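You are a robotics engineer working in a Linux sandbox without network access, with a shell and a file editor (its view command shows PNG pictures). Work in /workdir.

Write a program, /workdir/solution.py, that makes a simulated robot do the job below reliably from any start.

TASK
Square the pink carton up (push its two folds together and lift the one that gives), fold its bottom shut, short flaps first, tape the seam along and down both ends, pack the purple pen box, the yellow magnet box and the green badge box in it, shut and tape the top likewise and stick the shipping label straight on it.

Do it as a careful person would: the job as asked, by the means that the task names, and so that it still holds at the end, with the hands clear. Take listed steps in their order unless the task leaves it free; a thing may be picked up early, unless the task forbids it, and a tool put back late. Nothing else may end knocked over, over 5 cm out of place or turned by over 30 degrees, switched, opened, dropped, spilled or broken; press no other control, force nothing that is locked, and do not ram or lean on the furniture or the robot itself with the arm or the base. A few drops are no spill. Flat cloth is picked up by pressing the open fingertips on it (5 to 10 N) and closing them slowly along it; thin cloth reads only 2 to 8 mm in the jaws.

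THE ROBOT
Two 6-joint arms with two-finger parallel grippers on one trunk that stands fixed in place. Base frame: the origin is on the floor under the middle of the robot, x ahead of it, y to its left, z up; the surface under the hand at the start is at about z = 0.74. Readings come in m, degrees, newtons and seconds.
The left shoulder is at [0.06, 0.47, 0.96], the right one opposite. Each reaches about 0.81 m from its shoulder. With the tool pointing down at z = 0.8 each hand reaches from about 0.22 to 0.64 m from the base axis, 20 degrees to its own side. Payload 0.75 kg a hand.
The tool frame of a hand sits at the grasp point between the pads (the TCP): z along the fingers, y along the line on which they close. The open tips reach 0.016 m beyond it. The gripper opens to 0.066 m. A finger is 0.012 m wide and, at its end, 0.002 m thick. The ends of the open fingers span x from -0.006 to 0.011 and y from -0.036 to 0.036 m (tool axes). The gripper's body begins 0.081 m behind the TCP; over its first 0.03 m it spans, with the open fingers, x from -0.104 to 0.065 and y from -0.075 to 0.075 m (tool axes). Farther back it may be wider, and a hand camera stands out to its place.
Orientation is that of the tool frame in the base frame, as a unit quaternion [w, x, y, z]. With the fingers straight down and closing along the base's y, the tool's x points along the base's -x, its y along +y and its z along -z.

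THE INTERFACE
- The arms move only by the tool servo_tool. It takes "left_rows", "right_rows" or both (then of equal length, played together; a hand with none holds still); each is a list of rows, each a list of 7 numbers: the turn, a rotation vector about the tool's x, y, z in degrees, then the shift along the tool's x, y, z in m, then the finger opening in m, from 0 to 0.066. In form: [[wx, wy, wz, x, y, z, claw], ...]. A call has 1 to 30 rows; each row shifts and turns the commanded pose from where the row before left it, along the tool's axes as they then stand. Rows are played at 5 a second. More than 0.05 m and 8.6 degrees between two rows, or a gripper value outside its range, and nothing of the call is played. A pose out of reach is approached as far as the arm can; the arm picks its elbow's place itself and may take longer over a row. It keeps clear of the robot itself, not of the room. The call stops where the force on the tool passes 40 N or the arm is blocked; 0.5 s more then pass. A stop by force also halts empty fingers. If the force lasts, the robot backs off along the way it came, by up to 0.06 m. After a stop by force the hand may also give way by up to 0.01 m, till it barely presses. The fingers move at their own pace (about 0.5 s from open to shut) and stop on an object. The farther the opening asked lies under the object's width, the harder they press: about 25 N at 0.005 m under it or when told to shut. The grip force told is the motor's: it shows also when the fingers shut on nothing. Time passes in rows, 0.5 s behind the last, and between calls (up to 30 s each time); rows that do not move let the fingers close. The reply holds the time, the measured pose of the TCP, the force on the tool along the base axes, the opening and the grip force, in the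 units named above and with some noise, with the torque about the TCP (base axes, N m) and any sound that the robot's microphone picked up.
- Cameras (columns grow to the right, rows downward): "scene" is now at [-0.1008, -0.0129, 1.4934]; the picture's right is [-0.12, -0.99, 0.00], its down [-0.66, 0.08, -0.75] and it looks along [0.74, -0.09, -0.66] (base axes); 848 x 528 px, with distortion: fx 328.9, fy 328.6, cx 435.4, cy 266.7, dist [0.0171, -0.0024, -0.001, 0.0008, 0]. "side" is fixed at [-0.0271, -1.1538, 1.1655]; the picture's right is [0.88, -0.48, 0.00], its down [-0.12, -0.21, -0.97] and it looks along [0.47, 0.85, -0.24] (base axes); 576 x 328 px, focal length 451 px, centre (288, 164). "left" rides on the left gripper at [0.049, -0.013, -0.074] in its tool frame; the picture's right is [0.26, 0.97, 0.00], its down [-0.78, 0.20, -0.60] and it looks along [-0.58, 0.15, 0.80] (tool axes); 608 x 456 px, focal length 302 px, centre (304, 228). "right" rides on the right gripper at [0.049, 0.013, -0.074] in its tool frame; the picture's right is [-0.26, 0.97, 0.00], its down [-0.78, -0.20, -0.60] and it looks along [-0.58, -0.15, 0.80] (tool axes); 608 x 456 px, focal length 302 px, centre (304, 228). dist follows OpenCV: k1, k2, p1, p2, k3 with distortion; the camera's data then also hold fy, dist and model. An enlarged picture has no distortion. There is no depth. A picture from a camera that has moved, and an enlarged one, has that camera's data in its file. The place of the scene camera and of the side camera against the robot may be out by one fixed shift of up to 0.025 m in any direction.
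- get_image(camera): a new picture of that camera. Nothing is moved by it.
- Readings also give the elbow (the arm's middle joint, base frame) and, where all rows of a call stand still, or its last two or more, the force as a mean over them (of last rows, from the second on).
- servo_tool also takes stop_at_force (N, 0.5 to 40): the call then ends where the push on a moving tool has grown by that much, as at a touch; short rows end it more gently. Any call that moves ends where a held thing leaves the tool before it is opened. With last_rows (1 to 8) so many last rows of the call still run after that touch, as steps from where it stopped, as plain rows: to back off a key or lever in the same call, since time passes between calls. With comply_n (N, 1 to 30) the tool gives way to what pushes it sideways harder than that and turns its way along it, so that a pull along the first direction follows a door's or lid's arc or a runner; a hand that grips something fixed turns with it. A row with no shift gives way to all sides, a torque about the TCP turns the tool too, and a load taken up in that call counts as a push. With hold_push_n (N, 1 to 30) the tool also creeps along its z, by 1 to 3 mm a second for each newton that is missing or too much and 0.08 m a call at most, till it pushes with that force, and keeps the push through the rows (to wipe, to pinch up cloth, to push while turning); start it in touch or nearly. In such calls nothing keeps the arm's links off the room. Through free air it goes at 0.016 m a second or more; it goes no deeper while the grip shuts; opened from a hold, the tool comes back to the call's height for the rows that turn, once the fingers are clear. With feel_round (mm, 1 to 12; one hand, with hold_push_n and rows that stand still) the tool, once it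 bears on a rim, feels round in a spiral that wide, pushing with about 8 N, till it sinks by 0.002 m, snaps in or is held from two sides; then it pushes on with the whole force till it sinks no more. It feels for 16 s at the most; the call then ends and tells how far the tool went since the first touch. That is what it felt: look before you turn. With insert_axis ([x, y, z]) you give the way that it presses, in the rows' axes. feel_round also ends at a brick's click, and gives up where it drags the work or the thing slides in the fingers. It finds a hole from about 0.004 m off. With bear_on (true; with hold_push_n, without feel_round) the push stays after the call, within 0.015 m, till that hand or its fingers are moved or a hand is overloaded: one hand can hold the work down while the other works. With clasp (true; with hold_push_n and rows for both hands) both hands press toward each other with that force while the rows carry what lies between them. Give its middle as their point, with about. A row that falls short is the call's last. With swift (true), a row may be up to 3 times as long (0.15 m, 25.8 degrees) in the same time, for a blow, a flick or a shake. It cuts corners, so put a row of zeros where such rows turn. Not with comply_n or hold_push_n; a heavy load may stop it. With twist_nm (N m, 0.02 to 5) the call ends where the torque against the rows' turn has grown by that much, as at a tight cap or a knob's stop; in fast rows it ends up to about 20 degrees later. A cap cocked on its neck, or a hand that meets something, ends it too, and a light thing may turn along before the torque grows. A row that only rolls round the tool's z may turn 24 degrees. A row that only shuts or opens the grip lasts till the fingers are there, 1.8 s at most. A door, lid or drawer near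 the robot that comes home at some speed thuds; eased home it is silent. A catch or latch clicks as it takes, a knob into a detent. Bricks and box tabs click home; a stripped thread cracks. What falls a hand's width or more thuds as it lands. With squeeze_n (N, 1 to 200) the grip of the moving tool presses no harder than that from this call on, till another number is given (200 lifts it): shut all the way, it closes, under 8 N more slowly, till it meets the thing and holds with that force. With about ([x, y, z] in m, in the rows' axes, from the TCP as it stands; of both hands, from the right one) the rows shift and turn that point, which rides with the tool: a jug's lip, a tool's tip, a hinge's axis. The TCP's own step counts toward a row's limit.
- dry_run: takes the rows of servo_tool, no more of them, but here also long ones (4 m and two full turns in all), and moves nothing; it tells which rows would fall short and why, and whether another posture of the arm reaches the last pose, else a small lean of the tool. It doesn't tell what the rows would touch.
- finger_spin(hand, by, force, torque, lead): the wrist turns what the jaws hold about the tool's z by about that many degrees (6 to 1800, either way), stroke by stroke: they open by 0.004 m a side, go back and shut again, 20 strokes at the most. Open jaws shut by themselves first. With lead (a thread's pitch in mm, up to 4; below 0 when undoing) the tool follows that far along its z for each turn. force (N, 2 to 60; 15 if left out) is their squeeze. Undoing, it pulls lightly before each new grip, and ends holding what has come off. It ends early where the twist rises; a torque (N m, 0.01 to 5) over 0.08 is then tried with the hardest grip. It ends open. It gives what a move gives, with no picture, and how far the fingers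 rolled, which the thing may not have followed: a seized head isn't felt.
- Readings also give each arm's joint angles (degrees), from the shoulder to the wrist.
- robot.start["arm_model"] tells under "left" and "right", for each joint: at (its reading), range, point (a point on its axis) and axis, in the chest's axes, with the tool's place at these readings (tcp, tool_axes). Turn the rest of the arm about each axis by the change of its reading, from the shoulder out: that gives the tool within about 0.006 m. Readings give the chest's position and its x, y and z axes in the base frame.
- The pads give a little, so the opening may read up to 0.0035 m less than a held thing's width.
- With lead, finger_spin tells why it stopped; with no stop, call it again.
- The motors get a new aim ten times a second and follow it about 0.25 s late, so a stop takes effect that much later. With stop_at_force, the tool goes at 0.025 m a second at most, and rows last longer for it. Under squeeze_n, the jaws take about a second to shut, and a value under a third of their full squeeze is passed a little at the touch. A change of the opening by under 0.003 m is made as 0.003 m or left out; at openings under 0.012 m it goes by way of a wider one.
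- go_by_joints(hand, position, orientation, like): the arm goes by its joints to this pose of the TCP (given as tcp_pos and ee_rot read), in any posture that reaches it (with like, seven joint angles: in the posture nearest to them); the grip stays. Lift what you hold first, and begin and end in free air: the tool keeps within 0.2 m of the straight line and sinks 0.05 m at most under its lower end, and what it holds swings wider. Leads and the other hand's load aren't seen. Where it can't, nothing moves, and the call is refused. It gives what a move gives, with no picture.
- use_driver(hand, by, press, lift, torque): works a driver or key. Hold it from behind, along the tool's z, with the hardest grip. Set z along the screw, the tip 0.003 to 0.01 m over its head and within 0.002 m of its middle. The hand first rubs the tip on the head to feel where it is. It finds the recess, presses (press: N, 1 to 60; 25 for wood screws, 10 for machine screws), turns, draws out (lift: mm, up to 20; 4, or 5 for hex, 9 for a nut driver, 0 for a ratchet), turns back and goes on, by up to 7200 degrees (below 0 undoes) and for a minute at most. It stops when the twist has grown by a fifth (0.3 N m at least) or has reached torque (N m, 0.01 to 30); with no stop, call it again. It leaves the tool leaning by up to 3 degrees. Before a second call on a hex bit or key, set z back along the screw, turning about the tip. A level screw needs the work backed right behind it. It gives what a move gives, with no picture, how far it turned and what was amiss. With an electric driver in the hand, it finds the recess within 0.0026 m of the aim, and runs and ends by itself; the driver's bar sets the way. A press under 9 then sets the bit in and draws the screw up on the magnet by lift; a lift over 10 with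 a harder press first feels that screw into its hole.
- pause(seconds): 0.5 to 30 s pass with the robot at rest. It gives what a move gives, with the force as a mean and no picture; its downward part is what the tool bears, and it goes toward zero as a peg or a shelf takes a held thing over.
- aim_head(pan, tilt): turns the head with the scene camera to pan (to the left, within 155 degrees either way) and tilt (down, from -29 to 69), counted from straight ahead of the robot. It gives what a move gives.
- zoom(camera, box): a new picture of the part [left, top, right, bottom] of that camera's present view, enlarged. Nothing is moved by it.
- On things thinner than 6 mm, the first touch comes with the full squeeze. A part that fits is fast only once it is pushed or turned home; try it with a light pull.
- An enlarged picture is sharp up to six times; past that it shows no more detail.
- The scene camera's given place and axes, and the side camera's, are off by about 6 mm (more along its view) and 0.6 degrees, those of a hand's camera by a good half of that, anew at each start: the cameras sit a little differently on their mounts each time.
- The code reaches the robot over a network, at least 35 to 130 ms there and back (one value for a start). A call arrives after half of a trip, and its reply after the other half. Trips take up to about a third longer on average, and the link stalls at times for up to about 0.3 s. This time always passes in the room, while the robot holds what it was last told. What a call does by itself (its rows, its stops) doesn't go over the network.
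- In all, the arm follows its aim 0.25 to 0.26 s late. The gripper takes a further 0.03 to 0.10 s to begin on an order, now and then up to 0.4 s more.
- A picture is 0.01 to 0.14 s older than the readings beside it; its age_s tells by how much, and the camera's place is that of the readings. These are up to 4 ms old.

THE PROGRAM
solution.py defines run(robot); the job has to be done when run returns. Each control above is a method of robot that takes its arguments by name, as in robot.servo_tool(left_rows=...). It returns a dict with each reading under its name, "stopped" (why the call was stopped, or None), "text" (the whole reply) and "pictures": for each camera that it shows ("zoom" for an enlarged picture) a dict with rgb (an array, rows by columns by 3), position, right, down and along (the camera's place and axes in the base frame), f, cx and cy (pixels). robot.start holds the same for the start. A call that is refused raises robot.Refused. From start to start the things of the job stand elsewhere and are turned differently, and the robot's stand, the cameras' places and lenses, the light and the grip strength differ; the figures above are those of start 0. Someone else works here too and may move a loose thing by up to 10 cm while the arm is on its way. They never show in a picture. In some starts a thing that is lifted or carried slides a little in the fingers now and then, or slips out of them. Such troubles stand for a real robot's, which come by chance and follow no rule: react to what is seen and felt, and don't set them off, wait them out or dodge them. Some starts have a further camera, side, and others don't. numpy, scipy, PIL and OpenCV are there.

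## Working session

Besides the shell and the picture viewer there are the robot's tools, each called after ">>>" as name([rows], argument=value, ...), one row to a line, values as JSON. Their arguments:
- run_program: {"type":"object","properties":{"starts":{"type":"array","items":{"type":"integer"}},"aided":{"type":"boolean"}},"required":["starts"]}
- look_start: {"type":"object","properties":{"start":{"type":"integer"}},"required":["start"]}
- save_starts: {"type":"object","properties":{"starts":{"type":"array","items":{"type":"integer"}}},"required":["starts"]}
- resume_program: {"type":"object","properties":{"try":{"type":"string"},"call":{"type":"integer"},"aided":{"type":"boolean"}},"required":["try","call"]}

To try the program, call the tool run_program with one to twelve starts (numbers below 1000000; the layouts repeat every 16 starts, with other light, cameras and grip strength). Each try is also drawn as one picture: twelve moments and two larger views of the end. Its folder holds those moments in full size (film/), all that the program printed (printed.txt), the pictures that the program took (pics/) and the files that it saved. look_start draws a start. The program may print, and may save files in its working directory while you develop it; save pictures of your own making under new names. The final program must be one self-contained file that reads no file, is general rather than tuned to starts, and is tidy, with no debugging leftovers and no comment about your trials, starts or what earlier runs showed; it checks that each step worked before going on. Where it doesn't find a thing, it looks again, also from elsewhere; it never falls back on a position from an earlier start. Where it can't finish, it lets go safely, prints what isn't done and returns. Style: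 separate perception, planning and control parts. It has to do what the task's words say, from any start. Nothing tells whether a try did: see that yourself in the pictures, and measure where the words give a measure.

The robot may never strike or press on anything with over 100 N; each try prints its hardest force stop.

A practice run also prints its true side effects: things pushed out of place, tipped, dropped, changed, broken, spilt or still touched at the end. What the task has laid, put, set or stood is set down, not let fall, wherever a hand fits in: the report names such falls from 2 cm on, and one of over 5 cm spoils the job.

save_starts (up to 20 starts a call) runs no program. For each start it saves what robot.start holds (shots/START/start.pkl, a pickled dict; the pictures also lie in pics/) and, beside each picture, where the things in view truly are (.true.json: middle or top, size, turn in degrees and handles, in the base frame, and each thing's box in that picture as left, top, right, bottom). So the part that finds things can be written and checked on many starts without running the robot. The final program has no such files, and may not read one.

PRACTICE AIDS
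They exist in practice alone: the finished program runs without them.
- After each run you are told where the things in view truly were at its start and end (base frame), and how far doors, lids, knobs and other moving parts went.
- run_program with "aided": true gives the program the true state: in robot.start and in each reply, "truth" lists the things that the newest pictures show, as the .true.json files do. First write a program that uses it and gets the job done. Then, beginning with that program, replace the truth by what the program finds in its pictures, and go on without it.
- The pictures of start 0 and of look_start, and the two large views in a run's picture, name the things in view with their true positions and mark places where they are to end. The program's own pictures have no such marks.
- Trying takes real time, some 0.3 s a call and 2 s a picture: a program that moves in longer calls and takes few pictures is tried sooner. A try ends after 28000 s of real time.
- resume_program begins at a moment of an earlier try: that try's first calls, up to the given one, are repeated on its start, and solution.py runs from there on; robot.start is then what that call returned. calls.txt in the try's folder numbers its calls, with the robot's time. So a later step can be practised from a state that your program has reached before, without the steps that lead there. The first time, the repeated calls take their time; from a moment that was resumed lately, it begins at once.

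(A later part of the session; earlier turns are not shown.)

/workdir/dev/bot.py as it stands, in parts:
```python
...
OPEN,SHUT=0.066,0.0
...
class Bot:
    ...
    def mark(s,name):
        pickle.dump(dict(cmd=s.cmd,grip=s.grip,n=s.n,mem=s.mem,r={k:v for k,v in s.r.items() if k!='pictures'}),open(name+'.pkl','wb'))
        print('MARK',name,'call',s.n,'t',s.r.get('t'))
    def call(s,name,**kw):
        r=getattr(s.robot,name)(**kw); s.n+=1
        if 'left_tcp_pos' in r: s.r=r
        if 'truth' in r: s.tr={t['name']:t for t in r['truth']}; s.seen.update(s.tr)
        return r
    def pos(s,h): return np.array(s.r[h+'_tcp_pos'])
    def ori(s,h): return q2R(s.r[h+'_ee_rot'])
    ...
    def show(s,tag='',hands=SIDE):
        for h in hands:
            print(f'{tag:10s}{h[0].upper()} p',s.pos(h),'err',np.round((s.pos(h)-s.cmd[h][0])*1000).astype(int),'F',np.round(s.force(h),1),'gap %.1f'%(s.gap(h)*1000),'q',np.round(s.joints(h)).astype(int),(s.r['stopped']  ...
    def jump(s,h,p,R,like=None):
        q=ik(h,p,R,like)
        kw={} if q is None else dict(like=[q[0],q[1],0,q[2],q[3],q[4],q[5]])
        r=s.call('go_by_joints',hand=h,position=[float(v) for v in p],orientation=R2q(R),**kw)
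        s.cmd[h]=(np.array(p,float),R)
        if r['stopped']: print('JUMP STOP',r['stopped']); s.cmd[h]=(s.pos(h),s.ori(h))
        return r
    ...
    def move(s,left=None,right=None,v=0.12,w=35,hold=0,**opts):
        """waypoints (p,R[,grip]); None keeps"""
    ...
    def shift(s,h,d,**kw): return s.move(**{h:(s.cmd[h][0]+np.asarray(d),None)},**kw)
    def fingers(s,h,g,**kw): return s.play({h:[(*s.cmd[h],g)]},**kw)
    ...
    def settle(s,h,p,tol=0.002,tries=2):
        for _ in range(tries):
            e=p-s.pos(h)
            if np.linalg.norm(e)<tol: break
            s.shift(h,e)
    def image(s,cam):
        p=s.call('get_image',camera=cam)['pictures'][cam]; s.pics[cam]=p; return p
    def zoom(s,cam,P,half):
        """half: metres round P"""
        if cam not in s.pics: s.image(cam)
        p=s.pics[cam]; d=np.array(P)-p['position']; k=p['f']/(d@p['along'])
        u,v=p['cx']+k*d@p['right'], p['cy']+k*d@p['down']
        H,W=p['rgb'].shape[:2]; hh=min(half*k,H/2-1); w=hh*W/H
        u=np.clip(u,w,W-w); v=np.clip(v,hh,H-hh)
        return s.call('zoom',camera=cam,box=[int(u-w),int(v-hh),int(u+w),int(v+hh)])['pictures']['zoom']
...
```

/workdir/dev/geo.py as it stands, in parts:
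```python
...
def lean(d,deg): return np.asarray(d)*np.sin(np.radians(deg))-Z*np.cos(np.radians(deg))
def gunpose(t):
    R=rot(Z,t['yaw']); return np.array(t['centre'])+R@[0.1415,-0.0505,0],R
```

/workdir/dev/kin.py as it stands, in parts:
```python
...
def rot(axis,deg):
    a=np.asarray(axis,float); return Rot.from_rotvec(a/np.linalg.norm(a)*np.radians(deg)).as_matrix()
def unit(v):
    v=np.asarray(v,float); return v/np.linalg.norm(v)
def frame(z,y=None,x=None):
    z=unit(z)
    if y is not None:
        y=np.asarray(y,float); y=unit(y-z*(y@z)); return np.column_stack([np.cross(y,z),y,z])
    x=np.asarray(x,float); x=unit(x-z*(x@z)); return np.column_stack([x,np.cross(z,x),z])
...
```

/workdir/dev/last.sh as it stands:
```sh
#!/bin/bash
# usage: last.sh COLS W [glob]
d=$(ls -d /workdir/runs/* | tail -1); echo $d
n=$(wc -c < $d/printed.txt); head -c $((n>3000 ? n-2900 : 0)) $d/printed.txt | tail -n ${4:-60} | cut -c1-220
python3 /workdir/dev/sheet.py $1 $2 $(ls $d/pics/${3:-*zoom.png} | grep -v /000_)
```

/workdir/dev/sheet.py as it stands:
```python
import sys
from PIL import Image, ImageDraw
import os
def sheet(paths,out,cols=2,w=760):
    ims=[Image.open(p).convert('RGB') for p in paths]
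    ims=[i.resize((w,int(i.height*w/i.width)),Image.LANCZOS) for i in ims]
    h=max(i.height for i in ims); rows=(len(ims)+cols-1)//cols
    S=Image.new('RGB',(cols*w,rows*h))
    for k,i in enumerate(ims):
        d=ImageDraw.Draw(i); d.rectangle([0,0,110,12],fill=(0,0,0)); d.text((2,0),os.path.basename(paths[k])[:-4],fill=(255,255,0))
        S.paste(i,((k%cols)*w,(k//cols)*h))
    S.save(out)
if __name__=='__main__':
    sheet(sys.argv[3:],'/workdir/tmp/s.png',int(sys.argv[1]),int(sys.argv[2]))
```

View /workdir/tmp/s.png

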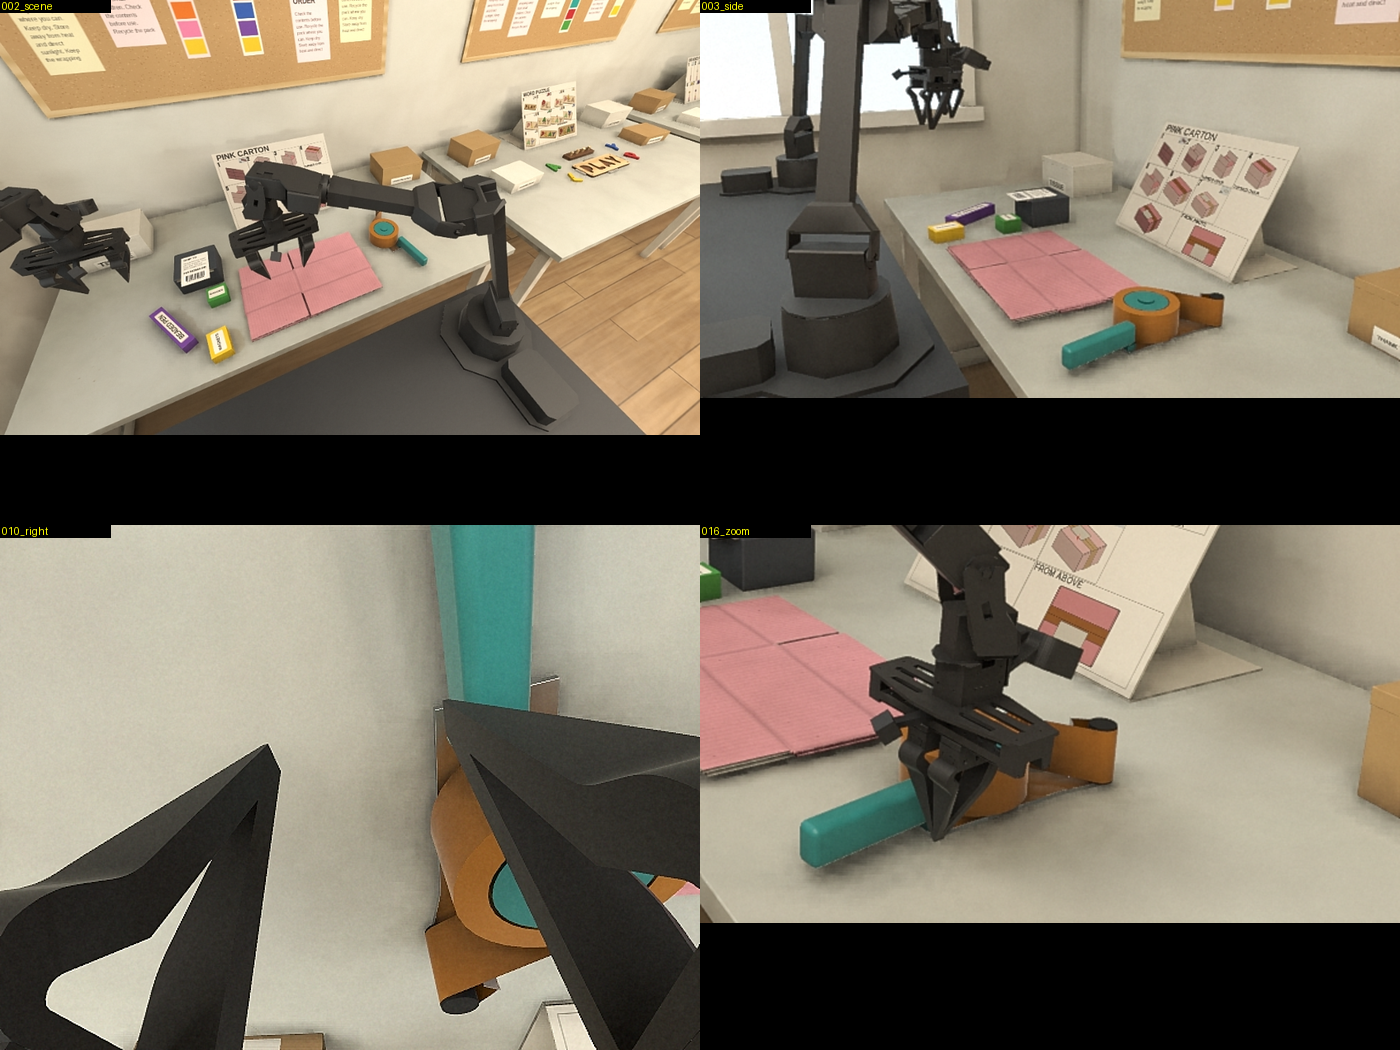

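>>> run_program(starts=[13], aided=true)

```text
start 13: the program ran to its end; ended at 22 s after 20 calls; force stops 0; side effects: order gun is still touched; picture: runs/015_start13/film.png
truly, at the start (base frame, m): pink carton middle [0.47, -0.055, 0.742], turned -90.0 degrees; purple pen box middle [0.456, 0.25, 0.755], turned 31.0 degrees; pink carton inside top [0.425, -0.055, 0.828], turned -90.0 degrees; yellow magnet box middle [0.355, 0.136, 0.756], turned 7.0 degrees; green badge box middle [0.515, 0.128, 0.758], turned -87.0 degrees; shipping label middle [0.6, 0.17, 0.815], turned -90.0 degrees; pink carton left bottom flap middle [0.38, -0.02, 0.749], turned to 0.0 degrees (shut 90.0, open 0.0); pink carton front bottom flap middle [0.376, -0.055, 0.742], turned to 0.0 degrees (shut 90.0, open 0.0); label feeder middle [0.626, 0.17, 0.777], turned -90.0 degrees; pink carton back bottom flap middle [0.376, -0.225, 0.752], turned to 0.0 degrees (shut 90.0, open 0.0); pink carton left wall middle [0.47, -0.02, 0.749], turned to 2.0 degrees (shut 90.0, open 0.0); pink carton right bottom flap middle [0.38, -0.26, 0.745], turned to -0.0 degrees (shut 90.0, open 0.0); pink carton back wall middle [0.47, -0.225, 0.752], turned to 178.0 degrees (shut 90.0, open 0.0); pink carton right wall middle [0.47, -0.26, 0.745], turned to 2.0 degrees (shut 90.0, open 0.0); pink carton left top flap middle [0.56, -0.02, 0.749], turned to 0.0 degrees (shut 90.0, open 0.0); pink carton front top flap middle [0.564, -0.055, 0.742], turned to 0.0 degrees (shut 90.0, open 0.0)
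truly, at the end (base frame, m): pink carton middle [0.47, -0.055, 0.742], turned -90.0 degrees; purple pen box middle [0.456, 0.25, 0.755], turned 31.0 degrees; pink carton inside top [0.425, -0.055, 0.828], turned -90.0 degrees; yellow magnet box middle [0.355, 0.136, 0.756], turned 7.0 degrees; green badge box middle [0.515, 0.128, 0.758], turned -87.0 degrees; shipping label middle [0.6, 0.17, 0.815], turned -90.0 degrees; teal tape gun middle [0.479, -0.466, 0.85], turned 12.0 degrees; pink carton right wall middle [0.47, -0.26, 0.745], turned to 2.0 degrees (shut 90.0, open 0.0); pink carton right bottom flap middle [0.38, -0.26, 0.745], turned to -0.0 degrees (shut 90.0, open 0.0); pink carton right top flap middle [0.56, -0.26, 0.745], turned to -0.0 degrees (shut 90.0, open 0.0); pink carton back wall middle [0.47, -0.225, 0.752], turned to 178.0 degrees (shut 90.0, open 0.0); pink carton back bottom flap middle [0.376, -0.225, 0.752], turned to 0.0 degrees (shut 90.0, open 0.0); pink carton back top flap middle [0.564, -0.225, 0.752], turned to 0.0 degrees (shut 90.0, open 0.0); pink carton left bottom flap middle [0.38, -0.02, 0.749], turned to 0.0 degrees (shut 90.0, open 0.0); label feeder middle [0.626, 0.17, 0.777], turned -90.0 degrees; pink carton left wall middle [0.47, -0.02, 0.749], turned to 2.0 degrees (shut 90.0, open 0.0)
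truly, parts that move: pink carton left bottom flap turns from 90 (shut) to 0 (open) degrees: 0 at the start, 0 to 0 on the way, 0 at the end; pink carton front bottom flap turns from 90 (shut) to 0 (open) degrees: 0 at the start, 0 to 0 on the way, 0 at the end; pink carton back bottom flap turns from 90 (shut) to 0 (open) degrees: 0 at the start, 0 to 0 on the way, 0 at the end; pink carton left wall turns from 90 (shut) to 0 (open) degrees: 2 at the start, 2 to 2 on the way, 2 at the end; pink carton right bottom flap turns from 90 (shut) to 0 (open) degrees: -0 at the start, -0 to -0 on the way, -0 at the end; pink carton back wall turns from 90 (shut) to 0 (open) degrees: 178 at the start, 178 to 178 on the way, 178 at the end; pink carton right wall turns from 90 (shut) to 0 (open) degrees: 2 at the start, 2 to 2 on the way, 2 at the end; pink carton left top flap turns from 90 (shut) to 0 (open) degrees: 0 at the start, 0 to 0 on the way, 0 at the end
{'name': 'teal tape gun', 'centre': [0.494, -0.466, 0.769], 'size': [0.307, 0.125, 0.058], 'yaw': 10.0, 'tilt': 0, 'foot_top_z': [0.74, 0.798], 'handles': [[0.405, -0.499, 0.769]]}
MARK above call 10 t 9.4
at        R p [ 0.449 -0.493  0.775] err [-2  0 -2] F [0.6 0.1 1.1] gap 60.0 q [ -3  28 111   0  42 -13] 
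[0.02, 0.05, 0.01]
shut      R p [ 0.449 -0.493  0.775] err [-2  1 -3] F [0.8 0.3 2.1] gap 21.6 q [ -3  28 111   0  42 -13] 
33.2
MARK grip call 13 t 12.7
lift      R p [ 0.442 -0.493  0.781] err [-10   0 -16] F [ 2.3 -0.  -5.4] gap 21.6 q [ -3  27 111   0  45 -13] 
[-0.14, 0.16, 0.05]
{'name': 'teal tape gun', 'centre': [0.487, -0.467, 0.774], 'size': [0.307, 0.125, 0.058], 'yaw': 10.0, 'tilt': 2, 'foot_top_z': [0.74, 0.808], 'handles': [[0.398, -0.501, 0.776]]}
lift      R p [ 0.438 -0.493  0.809] err [-13   1 -19] F [ 0.  -0.  -5.8] gap 21.6 q [ -3  23 110   0  50 -13] 
[-0.1, 0.18, -0.02]
{'name': 'teal tape gun', 'centre': [0.483, -0.467, 0.794], 'size': [0.307, 0.125, 0.058], 'yaw': 11.0, 'tilt': 10, 'foot_top_z': [0.738, 0.85], 'handles': [[0.396, -0.501, 0.809]]}
lift      R p [ 0.441 -0.493  0.887] err [-10   1 -20] F [ 0.2  0.2 -6. ] gap 21.6 q [ -3  14 105   0  64 -13] 
[-0.11, 0.21, -0.01]
{'name': 'teal tape gun', 'centre': [0.479, -0.466, 0.85], 'size': [0.307, 0.125, 0.058], 'yaw': 12.0, 'tilt': 36, 'foot_top_z': [0.735, 0.965], 'handles': [[0.408, -0.499, 0.904]]}
MARK lifted call 20 t 21.7
```

```bash
cd /workdir; dev/last.sh 3 600 '*[tm].png'
```

```text
/workdir/runs/015_start13
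```

View /workdir/tmp/s.png

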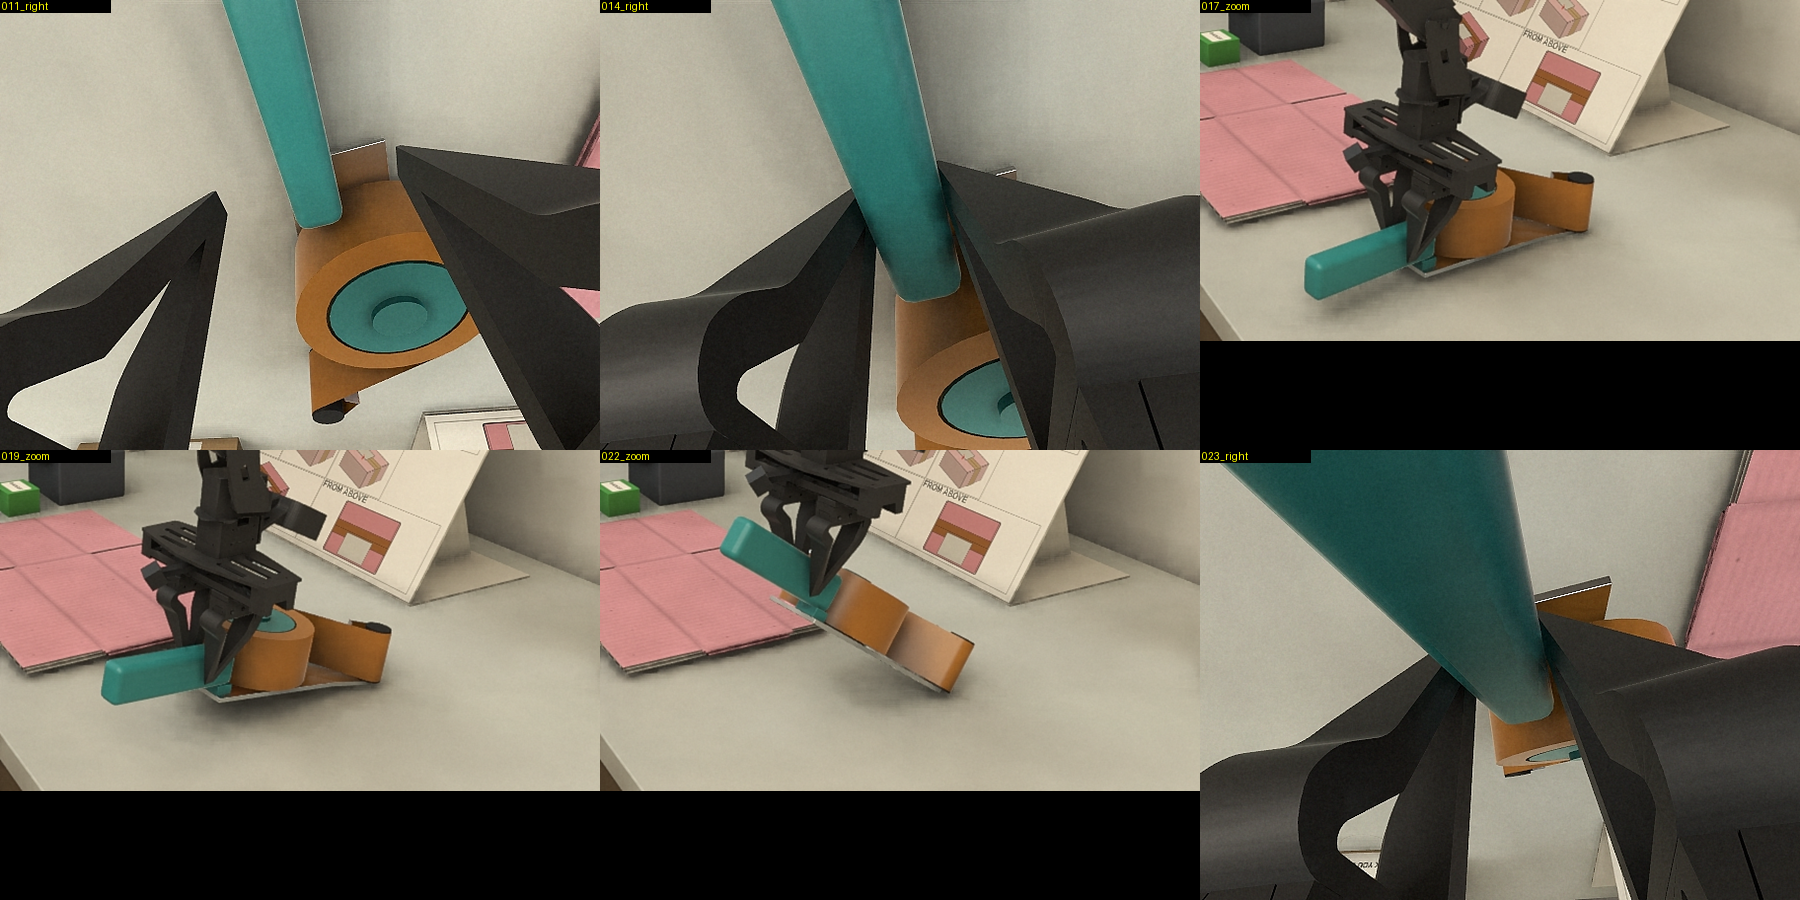

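```bash
cd /workdir
cat > solution.py <<'E'
import sys; sys.path.insert(0,'/workdir/dev')
from bot import *
from geo import *
def gun(b,tag):
    b.zoom('scene',b.pos('right')-Z*0.1,0.2); t=b.tr.get('teal tape gun'); b.show(tag,['right'])
    if t:
        R=b.ori('right'); print('   gun',t['centre'],t['yaw'],t['tilt'],'c',R.T@(t['centre']-b.pos('right'))*1000,'h',R.T@(t['handles'][0]-b.pos('right'))*1000,b.r['right_ft_torque'])
def run(robot):
    b=Bot(robot)
    b.jump('right',np.array([0.25,-0.25,1.0]),frame(-Z,y=Y)); b.call('aim_head',pan=-20,tilt=42); b.image('side'); b.image('scene'); GP,GR=gunpose(b.seen['teal tape gun'])
    b.jump('left',np.array([0.3,0.3,1.0]),frame(-Z,y=Y))
    g=GP+GR@[-0.24,0.033,0]; R=frame(-Z,x=-GR[:,0])
    p=g+Z*0.008
    b.jump('right',p+Z*0.1,R); b.move(right=(p+Z*0.05,R,0.06)); b.settle('right',p+Z*0.05)
    b.shift('right',-Z*0.05,v=0.05,hold=3)
    b.fingers('right',SHUT); b.show('shut',['right']); print(b.r['right_finger_force'])
    b.mark('grip')
    P0=GP+GR@[0.012,0.033,-0.029]
    ws=[(P0+rot(GR[:,1],a)@(p-P0)-GR[:,0]*0.08*a/60+Z*0.015,R) for a in range(10,61,10)]
    b.move(right=ws,v=0.08,hold=2); gun(b,'60')
    b.move(right=(np.array([0.42,-0.42,1.08]),R),v=0.08,hold=6); gun(b,'hang')
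    R1=rot(Z,-125)@R
    b.move(right=(np.array([0.42,-0.25,1.10]),R1),v=0.08,hold=6); gun(b,'yawed')
    b.mark('hang')
    for a in (20,40,60,45):
        b.move(right=(None,R1@rot(Y,a)),w=20,hold=4); gun(b,'beta%d'%a)
    b.image('right')
    b.mark('beta')
    R2=b.cmd['right'][1]; zg=rot(Z,-125)@GR[:,0]
    for a in (25,50,0):
        b.move(right=(None,rot(zg,a)@R2),w=20,hold=4); gun(b,'tilt%d'%a)
E
```

```text
(no output)
```

>>> run_program(starts=[13], aided=true)

```text
start 13: the program ran to its end; ended at 46 s after 32 calls; force stops 0; side effects: order gun is still touched; picture: runs/016_start13/film.png
truly, at the start (base frame, m): pink carton middle [0.47, -0.055, 0.742], turned -90.0 degrees; purple pen box middle [0.456, 0.25, 0.755], turned 31.0 degrees; pink carton inside top [0.425, -0.055, 0.828], turned -90.0 degrees; yellow magnet box middle [0.355, 0.136, 0.756], turned 7.0 degrees; green badge box middle [0.515, 0.128, 0.758], turned -87.0 degrees; shipping label middle [0.6, 0.17, 0.815], turned -90.0 degrees; pink carton left bottom flap middle [0.38, -0.02, 0.749], turned to 0.0 degrees (shut 90.0, open 0.0); pink carton front bottom flap middle [0.376, -0.055, 0.742], turned to 0.0 degrees (shut 90.0, open 0.0); label feeder middle [0.626, 0.17, 0.777], turned -90.0 degrees; pink carton back bottom flap middle [0.376, -0.225, 0.752], turned to 0.0 degrees (shut 90.0, open 0.0); pink carton left wall middle [0.47, -0.02, 0.749], turned to 2.0 degrees (shut 90.0, open 0.0); pink carton right bottom flap middle [0.38, -0.26, 0.745], turned to -0.0 degrees (shut 90.0, open 0.0); pink carton back wall middle [0.47, -0.225, 0.752], turned to 178.0 degrees (shut 90.0, open 0.0); pink carton right wall middle [0.47, -0.26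, 0.745], turned to 2.0 degrees (shut 90.0, open 0.0); pink carton left top flap middle [0.56, -0.02, 0.749], turned to 0.0 degrees (shut 90.0, open 0.0); pink carton front top flap middle [0.564, -0.055, 0.742], turned to 0.0 degrees (shut 90.0, open 0.0)
truly, at the end (base frame, m): pink carton middle [0.47, -0.055, 0.742], turned -90.0 degrees; purple pen box middle [0.456, 0.25, 0.755], turned 31.0 degrees; pink carton inside top [0.425, -0.055, 0.828], turned -90.0 degrees; yellow magnet box middle [0.355, 0.136, 0.756], turned 7.0 degrees; green badge box middle [0.515, 0.128, 0.758], turned -87.0 degrees; shipping label middle [0.6, 0.17, 0.815], turned -90.0 degrees; teal tape gun middle [0.443, -0.228, 0.984], turned 72.0 degrees; pink carton back bottom flap middle [0.376, -0.225, 0.752], turned to 0.0 degrees (shut 90.0, open 0.0); pink carton back wall middle [0.47, -0.225, 0.752], turned to 178.0 degrees (shut 90.0, open 0.0); pink carton right bottom flap middle [0.38, -0.26, 0.745], turned to -0.0 degrees (shut 90.0, open 0.0); pink carton right wall middle [0.47, -0.26, 0.745], turned to 2.0 degrees (shut 90.0, open 0.0); pink carton back top flap middle [0.564, -0.225, 0.752], turned to 0.0 degrees (shut 90.0, open 0.0); pink carton front bottom flap middle [0.376, -0.055, 0.742], turned to 0.0 degrees (shut 90.0, open 0.0); pink carton left bottom flap middle [0.38, -0.02, 0.749], turned to 0.0 degrees (shut 90.0, open 0.0); pink carton left wall middle [0.47, -0.02, 0.749], turned to 2.0 degrees (shut 90.0, open 0.0); label feeder middle [0.626, 0.17, 0.777], turned -90.0 degrees
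truly, parts that move: pink carton left bottom flap turns from 90 (shut) to 0 (open) degrees: 0 at the start, 0 to 0 on the way, 0 at the end; pink carton front bottom flap turns from 90 (shut) to 0 (open) degrees: 0 at the start, 0 to 0 on the way, 0 at the end; pink carton back bottom flap turns from 90 (shut) to 0 (open) degrees: 0 at the start, 0 to 0 on the way, 0 at the end; pink carton left wall turns from 90 (shut) to 0 (open) degrees: 2 at the start, 2 to 2 on the way, 2 at the end; pink carton right bottom flap turns from 90 (shut) to 0 (open) degrees: -0 at the start, -0 to -0 on the way, -0 at the end; pink carton back wall turns from 90 (shut) to 0 (open) degrees: 178 at the start, 178 to 178 on the way, 178 at the end; pink carton right wall turns from 90 (shut) to 0 (open) degrees: 2 at the start, 2 to 2 on the way, 2 at the end; pink carton left top flap turns from 90 (shut) to 0 (open) degrees: 0 at the start, 0 to 0 on the way, 0 at the end
shut      R p [ 0.404 -0.503  0.78 ] err [-2  0 -2] F [0.6 0.2 2.2] gap 21.9 q [ -5  21 121   0  38 -15] 
33.0
MARK grip call 11 t 12.6
60        R p [ 0.47  -0.489  0.978] err [ -7  -2 -13] F [-3.1 -0.  -4.8] gap 21.6 q [ -2  13  89   0  80 -13] 
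   gun [0.513, -0.459, 0.883] 14.0 59 c [-50.813  21.32   93.606] h [ 0.393  0.732 16.327] [-0.12, 0.17, 0.04]
hang      R p [ 0.419 -0.423  1.061] err [ -1  -3 -19] F [ 0.5 -0.  -5.8] gap 21.6 q [ 8  3 87  0 94 -2] 
   gun [0.458, -0.393, 0.964] 14.0 60 c [-49.229  22.566  94.756] h [ 0.531  2.105 16.454] [-0.17, 0.17, 0.06]
yawed     R p [ 0.419 -0.252  1.088] err [ -1  -2 -12] F [-3.1 -2.2 -6.2] gap 21.6 q [ 31  14  66   0 102 146] 
   gun [0.411, -0.299, 0.991] -118.0 59 c [-43.985  13.702  98.297] h [ 1.314 -1.655 16.302] [0.3, -0.05, 0.07]
MARK hang call 17 t 26.3
beta20    R p [ 0.422 -0.249  1.082] err [  2   1 -18] F [ 2.7  1.8 -3.3] gap 21.6 q [ 26   4  83  12  80 140] 
   gun [0.428, -0.264, 0.976] -126.0 79 c [-42.913  14.517  97.542] h [ 2.218 -1.635 14.715] [0.08, 0.02, 0.0]
beta40    R p [ 0.42  -0.248  1.082] err [  0   2 -18] F [ 3.1  1.3 -2.9] gap 21.6 q [ 19  -5 100  31  62 125] 
   gun [0.444, -0.231, 0.98] 80.0 99 c [-41.685  17.299  96.081] h [ 3.539  0.204 14.096] [-0.12, 0.16, 0.02]
beta60    R p [ 0.419 -0.249  1.081] err [ -1   1 -19] F [ 3.2  1.  -3.4] gap 21.6 q [ 13  -9 114  61  52  98] 
   gun [0.46, -0.203, 0.996] 68.0 118 c [-40.079  20.42   94.414] h [ 4.988  3.503 12.831] [-0.32, 0.21, 0.04]
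beta45    R p [ 0.417 -0.254  1.084] err [ -3  -4 -16] F [-2.7 -1.1 -5.5] gap 21.6 q [ 17  -8 105  38  58 119] 
   gun [0.445, -0.23, 0.985] 72.0 103 c [-43.253  17.775  94.92 ] h [ 4.11   1.185 13.689] [-0.1, 0.1, 0.0]
MARK beta call 26 t 36.1
tilt25    R p [ 0.421 -0.251  1.08 ] err [  1  -1 -20] F [ 3.1  0.9 -3.4] gap 21.6 q [ 25 -14 114  21  37 118] 
   gun [0.485, -0.246, 0.993] 4.0 101 c [-46.337  18.494  96.03 ] h [ 0.935  2.272 15.338] [-0.04, 0.37, 0.04]
tilt50    R p [ 0.421 -0.252  1.08 ] err [  1  -2 -20] F [ 3.   1.4 -3.3] gap 21.6 q [ 34 -18 124 -23  16 147] 
   gun [0.515, -0.265, 1.021] -10.0 97 c [-52.503  17.221  96.932] h [-2.962  1.1   17.461] [0.0, 0.47, 0.02]
tilt0     R p [ 0.414 -0.252  1.084] err [ -6  -2 -16] F [-2.6 -0.7 -5.7] gap 21.6 q [ 17  -8 105  37  58 119] 
   gun [0.443, -0.228, 0.984] 72.0 103 c [-43.367  17.304  95.467] h [ 3.927  1.616 14.017] [-0.15, 0.06, 0.0]
```

```bash
cd /workdir; dev/last.sh 4 450 '*[tm].png'
```

```text
/workdir/runs/016_start13
```

View /workdir/tmp/s.png

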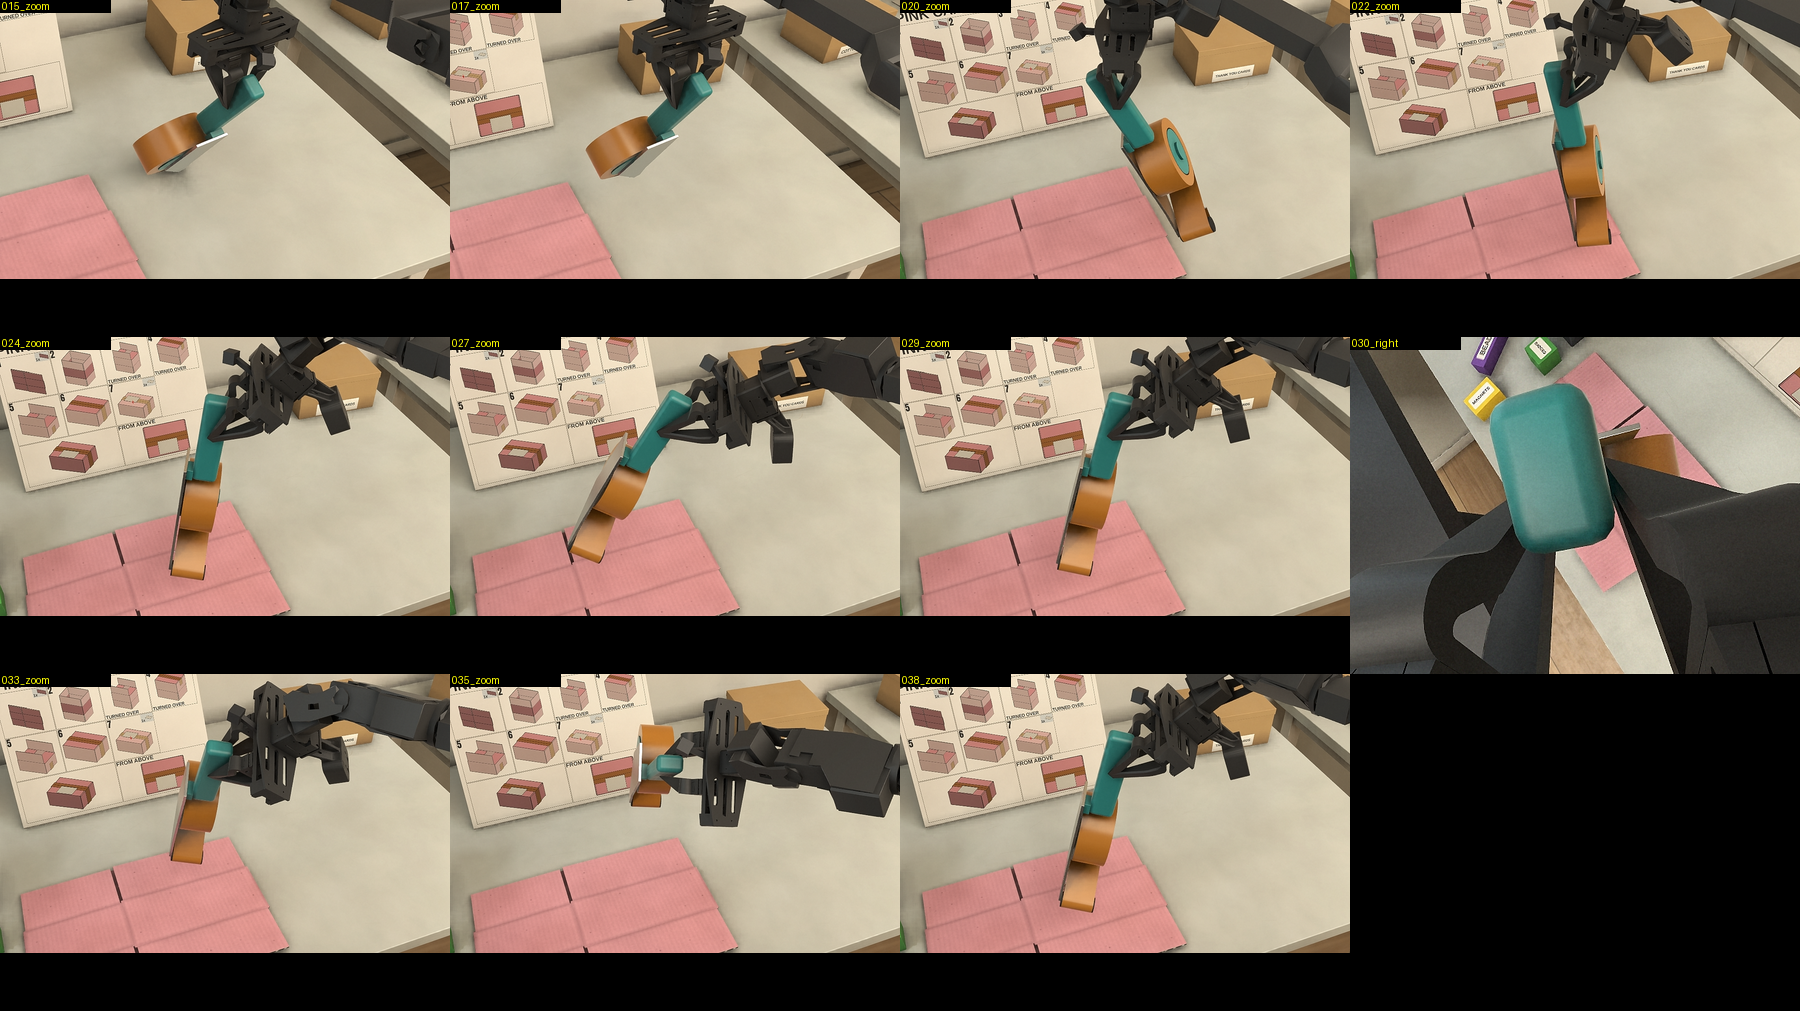

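```bash
cd /workdir
cat > dev/gunx.py <<'E'
from bot import *
from geo import *
def inhand(b):
    t=b.tr['teal tape gun']; R=b.ori('right'); p=b.pos('right')
    c=R.T@(t['centre']-p); h=R.T@(t['handles'][0]-p)
    d=c-h; x=unit(d-Y*0.0175); y=unit(Y-x*x[1]); G=np.column_stack([x,y,np.cross(x,y)])
    return h+G@[0.235,-0.033,0],G
def handfor(gp,gR,P,T,tilt):
    """hand pose with roller at P, travel T, handle leaning forward by tilt"""
    x=-Z*np.cos(np.radians(tilt))-T*np.sin(np.radians(tilt)); z=np.cross(Z,T); W=np.column_stack([x,np.cross(z,x),z])
    R=W@gR.T; return P-R@gp,R
def roller(b,gp): return b.pos('right')+b.ori('right')@gp
E
cat > solution.py <<'E'
import sys; sys.path.insert(0,'/workdir/dev')
from gunx import *
def run(robot):
    b=Bot(robot,'/workdir/runs/016_start13/beta.pkl')
    b.image('scene'); b.image('side'); b.zoom('scene',b.pos('right')-Z*0.1,0.2); gp,gR=inhand(b); print(gp,gR[:,0])
    def see(tag,cam='side'):
        P=roller(b,gp); b.zoom(cam,P+Z*0.02,0.09); b.show(tag,['right']); print('   roller',P,[(n,t) for n,t in b.tr.items() if 'tape' in n and n!='teal tape gun'])
    Rl=frame(lean(unit([1,-1,0]),20),y=unit([1,1,0]))
    b.jump('left',np.array([0.45,0.0,0.85]),Rl); b.move(left=(np.array([0.45,0.0,0.78]),Rl,0.03)); b.move(left=(None,None),hold=8,hold_push_n=10,bear_on=True); b.show('left',['left'])
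    T=rot(Z,170)@X; P=np.array([0.57,-0.24,0.81])
    b.move(right=handfor(gp,gR,P+Z*0.02,T,20),hold=3); see('above')
    b.mem['g']=(gp,gR); b.mark('above')
    for k in range(3):
        b.shift('right',-Z*(0.03 if k==0 else 0.012),v=0.03,hold=3); see('down')
    b.mark('down')
    for k in range(3):
        b.shift('right',T*0.05,v=0.04,hold=3); see('roll'); 
    see('roll','scene')
    b.mark('rolled')
    b.shift('right',Z*0.05,v=0.04,hold=3); see('up'); see('up','scene')
E
```

```text
(no output)
```

>>> resume_program(try="016_start13", call=26, aided=true)

```text
start 13: the program ran to its end; ended at 61 s after 24 calls; force stops 0; side effects: order carton left is still touched; order gun is still touched; picture: runs/017_start13/film.png
truly, at the start (base frame, m): pink carton middle [0.47, -0.055, 0.742], turned -90.0 degrees; purple pen box middle [0.456, 0.25, 0.755], turned 31.0 degrees; pink carton inside top [0.425, -0.055, 0.828], turned -90.0 degrees; yellow magnet box middle [0.355, 0.136, 0.756], turned 7.0 degrees; green badge box middle [0.515, 0.128, 0.758], turned -87.0 degrees; shipping label middle [0.6, 0.17, 0.815], turned -90.0 degrees; pink carton left bottom flap middle [0.38, -0.02, 0.749], turned to 0.0 degrees (shut 90.0, open 0.0); pink carton front bottom flap middle [0.376, -0.055, 0.742], turned to 0.0 degrees (shut 90.0, open 0.0); label feeder middle [0.626, 0.17, 0.777], turned -90.0 degrees; pink carton back bottom flap middle [0.376, -0.225, 0.752], turned to 0.0 degrees (shut 90.0, open 0.0); pink carton left wall middle [0.47, -0.02, 0.749], turned to 2.0 degrees (shut 90.0, open 0.0); pink carton right bottom flap middle [0.38, -0.26, 0.745], turned to -0.0 degrees (shut 90.0, open 0.0); pink carton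 back wall middle [0.47, -0.225, 0.752], turned to 178.0 degrees (shut 90.0, open 0.0); pink carton right wall middle [0.47, -0.26, 0.745], turned to 2.0 degrees (shut 90.0, open 0.0); pink carton left top flap middle [0.56, -0.02, 0.749], turned to 0.0 degrees (shut 90.0, open 0.0); pink carton front top flap middle [0.564, -0.055, 0.742], turned to 0.0 degrees (shut 90.0, open 0.0)
truly, at the end (base frame, m): pink carton middle [0.475, -0.061, 0.742], turned -90.0 degrees; purple pen box middle [0.456, 0.25, 0.755], turned 31.0 degrees; pink carton inside top [0.43, -0.06, 0.828], turned -90.0 degrees; yellow magnet box middle [0.355, 0.136, 0.756], turned 7.0 degrees; green badge box middle [0.515, 0.128, 0.758], turned -87.0 degrees; shipping label middle [0.6, 0.17, 0.815], turned -90.0 degrees; pink carton left wall middle [0.475, -0.026, 0.749], turned to 2.0 degrees (shut 90.0, open 0.0); pink carton left bottom flap middle [0.385, -0.025, 0.749], turned to 0.0 degrees (shut 90.0, open 0.0); pink carton front bottom flap middle [0.381, -0.06, 0.742], turned to 0.0 degrees (shut 90.0, open 0.0); pink carton left top flap middle [0.565, -0.026, 0.749], turned to 0.0 degrees (shut 90.0, open 0.0); teal tape gun middle [0.411, -0.222, 0.947], turned -20.0 degrees; pink carton front top flap middle [0.568, -0.061, 0.742], turned to 0.0 degrees (shut 90.0, open 0.0); pink carton back wall middle [0.474, -0.231, 0.752], turned to 178.0 degrees (shut 90.0, open 0.0); pink carton back bottom flap middle [0.38, -0.23, 0.752], turned to 0.0 degrees (shut 90.0, open 0.0); label feeder middle [0.626, 0.17, 0.777], turned -90.0 degrees; pink carton back top flap middle [0.568, -0.231, 0.751], turned to 0.4 degrees (shut 90.0, open 0.0)
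truly, parts that move: pink carton left bottom flap turns from 90 (shut) to 0 (open) degrees: 0 at the start, 0 to 0 on the way, 0 at the end; pink carton front bottom flap turns from 90 (shut) to 0 (open) degrees: 0 at the start, 0 to 0 on the way, 0 at the end; pink carton back bottom flap turns from 90 (shut) to 0 (open) degrees: 0 at the start, 0 to 0 on the way, 0 at the end; pink carton left wall turns from 90 (shut) to 0 (open) degrees: 2 at the start, 2 to 2 on the way, 2 at the end; pink carton right bottom flap turns from 90 (shut) to 0 (open) degrees: -0 at the start, -0 to -0 on the way, -0 at the end; pink carton back wall turns from 90 (shut) to 0 (open) degrees: 178 at the start, 178 to 178 on the way, 178 at the end; pink carton right wall turns from 90 (shut) to 0 (open) degrees: 2 at the start, 2 to 2 on the way, 2 at the end; pink carton left top flap turns from 90 (shut) to 0 (open) degrees: 0 at the start, 0 to 0 on the way, 0 at the end
[-0.112 -0.035  0.217] [-0.496 -0.014  0.868]
left      L p [ 0.45  -0.001  0.768] err [-5  3  4] F [-4.5  5.3  8.8] gap 29.9 q [51 54 63 -2 44  7] 
above     R p [ 0.512 -0.245  1.052] err [ -3  -5 -19] F [-3.2 -1.4 -4.7] gap 21.6 q [ 20  10  86  19  57 109] 
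   roller [ 0.554 -0.249  0.808] []
MARK above call 34 t 44.3
down      R p [ 0.514 -0.244  1.028] err [ -1  -3 -13] F [ 0.3  0.1 -2.7] gap 21.6 q [ 20  10  90  20  52 107] 
   roller [ 0.56  -0.248  0.785] []
down      R p [ 0.513 -0.244  1.017] err [ -2  -3 -12] F [ 0.5 -0.4 -2.4] gap 21.6 q [ 20  10  92  20  50 106] 
   roller [ 0.559 -0.247  0.774] []
down      R p [ 0.515 -0.243  1.009] err [ 0 -2 -8] F [1.  0.4 2.1] gap 21.6 q [ 20  11  93  21  47 105] 
   roller [ 0.565 -0.244  0.767] []
MARK down call 40 t 50.0
roll      R p [ 0.469 -0.234  1.009] err [ 3 -2 -8] F [2.7 0.8 2.5] gap 21.6 q [ 24   3 103  20  43 108] 
   roller [ 0.521 -0.236  0.767] []
roll      R p [ 0.418 -0.225  1.01 ] err [ 2 -2 -7] F [2.9 0.7 1.5] gap 21.6 q [ 30  -4 112  16  40 114] 
   roller [ 0.471 -0.227  0.768] []
roll      R p [ 0.369 -0.216  1.01 ] err [ 2 -1 -7] F [2.9 1.  1.9] gap 21.6 q [ 36 -11 119  11  38 124] 
   roller [ 0.421 -0.218  0.769] []
roll      R p [ 0.369 -0.216  1.01 ] err [ 2 -1 -7] F [2.9 1.  1.9] gap 21.6 q [ 36 -11 119  11  38 124] 
   roller [ 0.421 -0.218  0.769] []
MARK rolled call 47 t 58.0
up        R p [ 0.363 -0.217  1.043] err [ -5  -2 -24] F [ 0.5  0.2 -6. ] gap 21.6 q [ 36 -12 113   9  48 127] 
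   roller [ 0.405 -0.225  0.8  ] []
up        R p [ 0.363 -0.217  1.043] err [ -5  -2 -24] F [ 0.5  0.2 -6. ] gap 21.6 q [ 36 -12 113   9  48 127] 
   roller [ 0.405 -0.225  0.8  ] []
```

```bash
cd /workdir; dev/last.sh 4 450
```

```text
/workdir/runs/017_start13
```

View /workdir/tmp/s.png

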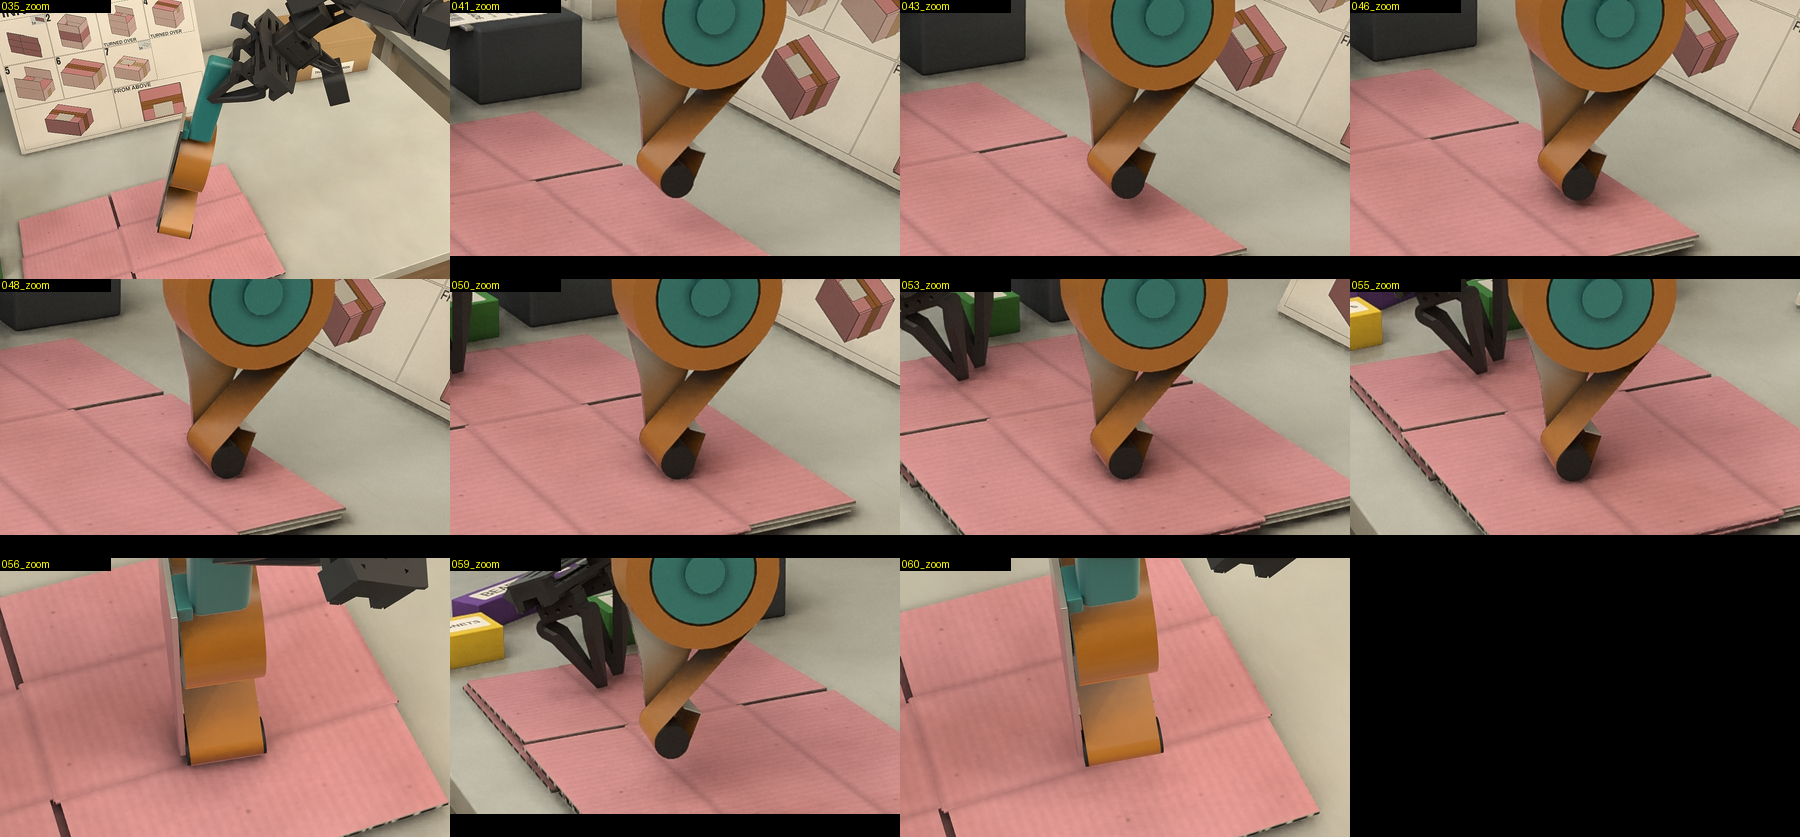

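```bash
cd /workdir; cat > solution.py <<'E'
import sys; sys.path.insert(0,'/workdir/dev')
from gunx import *
def run(robot):
    b=Bot(robot,'/workdir/runs/017_start13/down.pkl'); gp,gR=b.mem['g']
    b.image('side')
    def see(tag,cam='side'):
        P=roller(b,gp); b.zoom(cam,P+Z*0.02,0.07); b.show(tag,['right']); t=b.tr.get('teal tape gun',{}); print('   roller',P,t.get('tilt'),t.get('yaw'),[(n,t) for n,t in b.tr.items() if 'tape' in n and n!='teal tape gun'])
    T=rot(Z,170)@X
    b.shift('right',-Z*0.015,v=0.03,hold=8); see('more')
    b.shift('right',T*0.08,v=0.03,hold=3); see('roll')
    b.shift('right',Z*0.05,v=0.04,hold=3); see('up')
    for tilt in (50,-10):
        b.move(right=handfor(gp,gR,np.array([0.54,-0.24,0.82]),T,tilt),hold=3)
        b.move(right=handfor(gp,gR,np.array([0.54,-0.24,0.755]),T,tilt),v=0.03,hold=8); see('down')
        b.shift('right',T*0.08,v=0.03,hold=3); see('roll')
        b.shift('right',Z*0.06,v=0.04,hold=3); see('up')
    print(b.r['text'])
E
```

```text
(no output)
```

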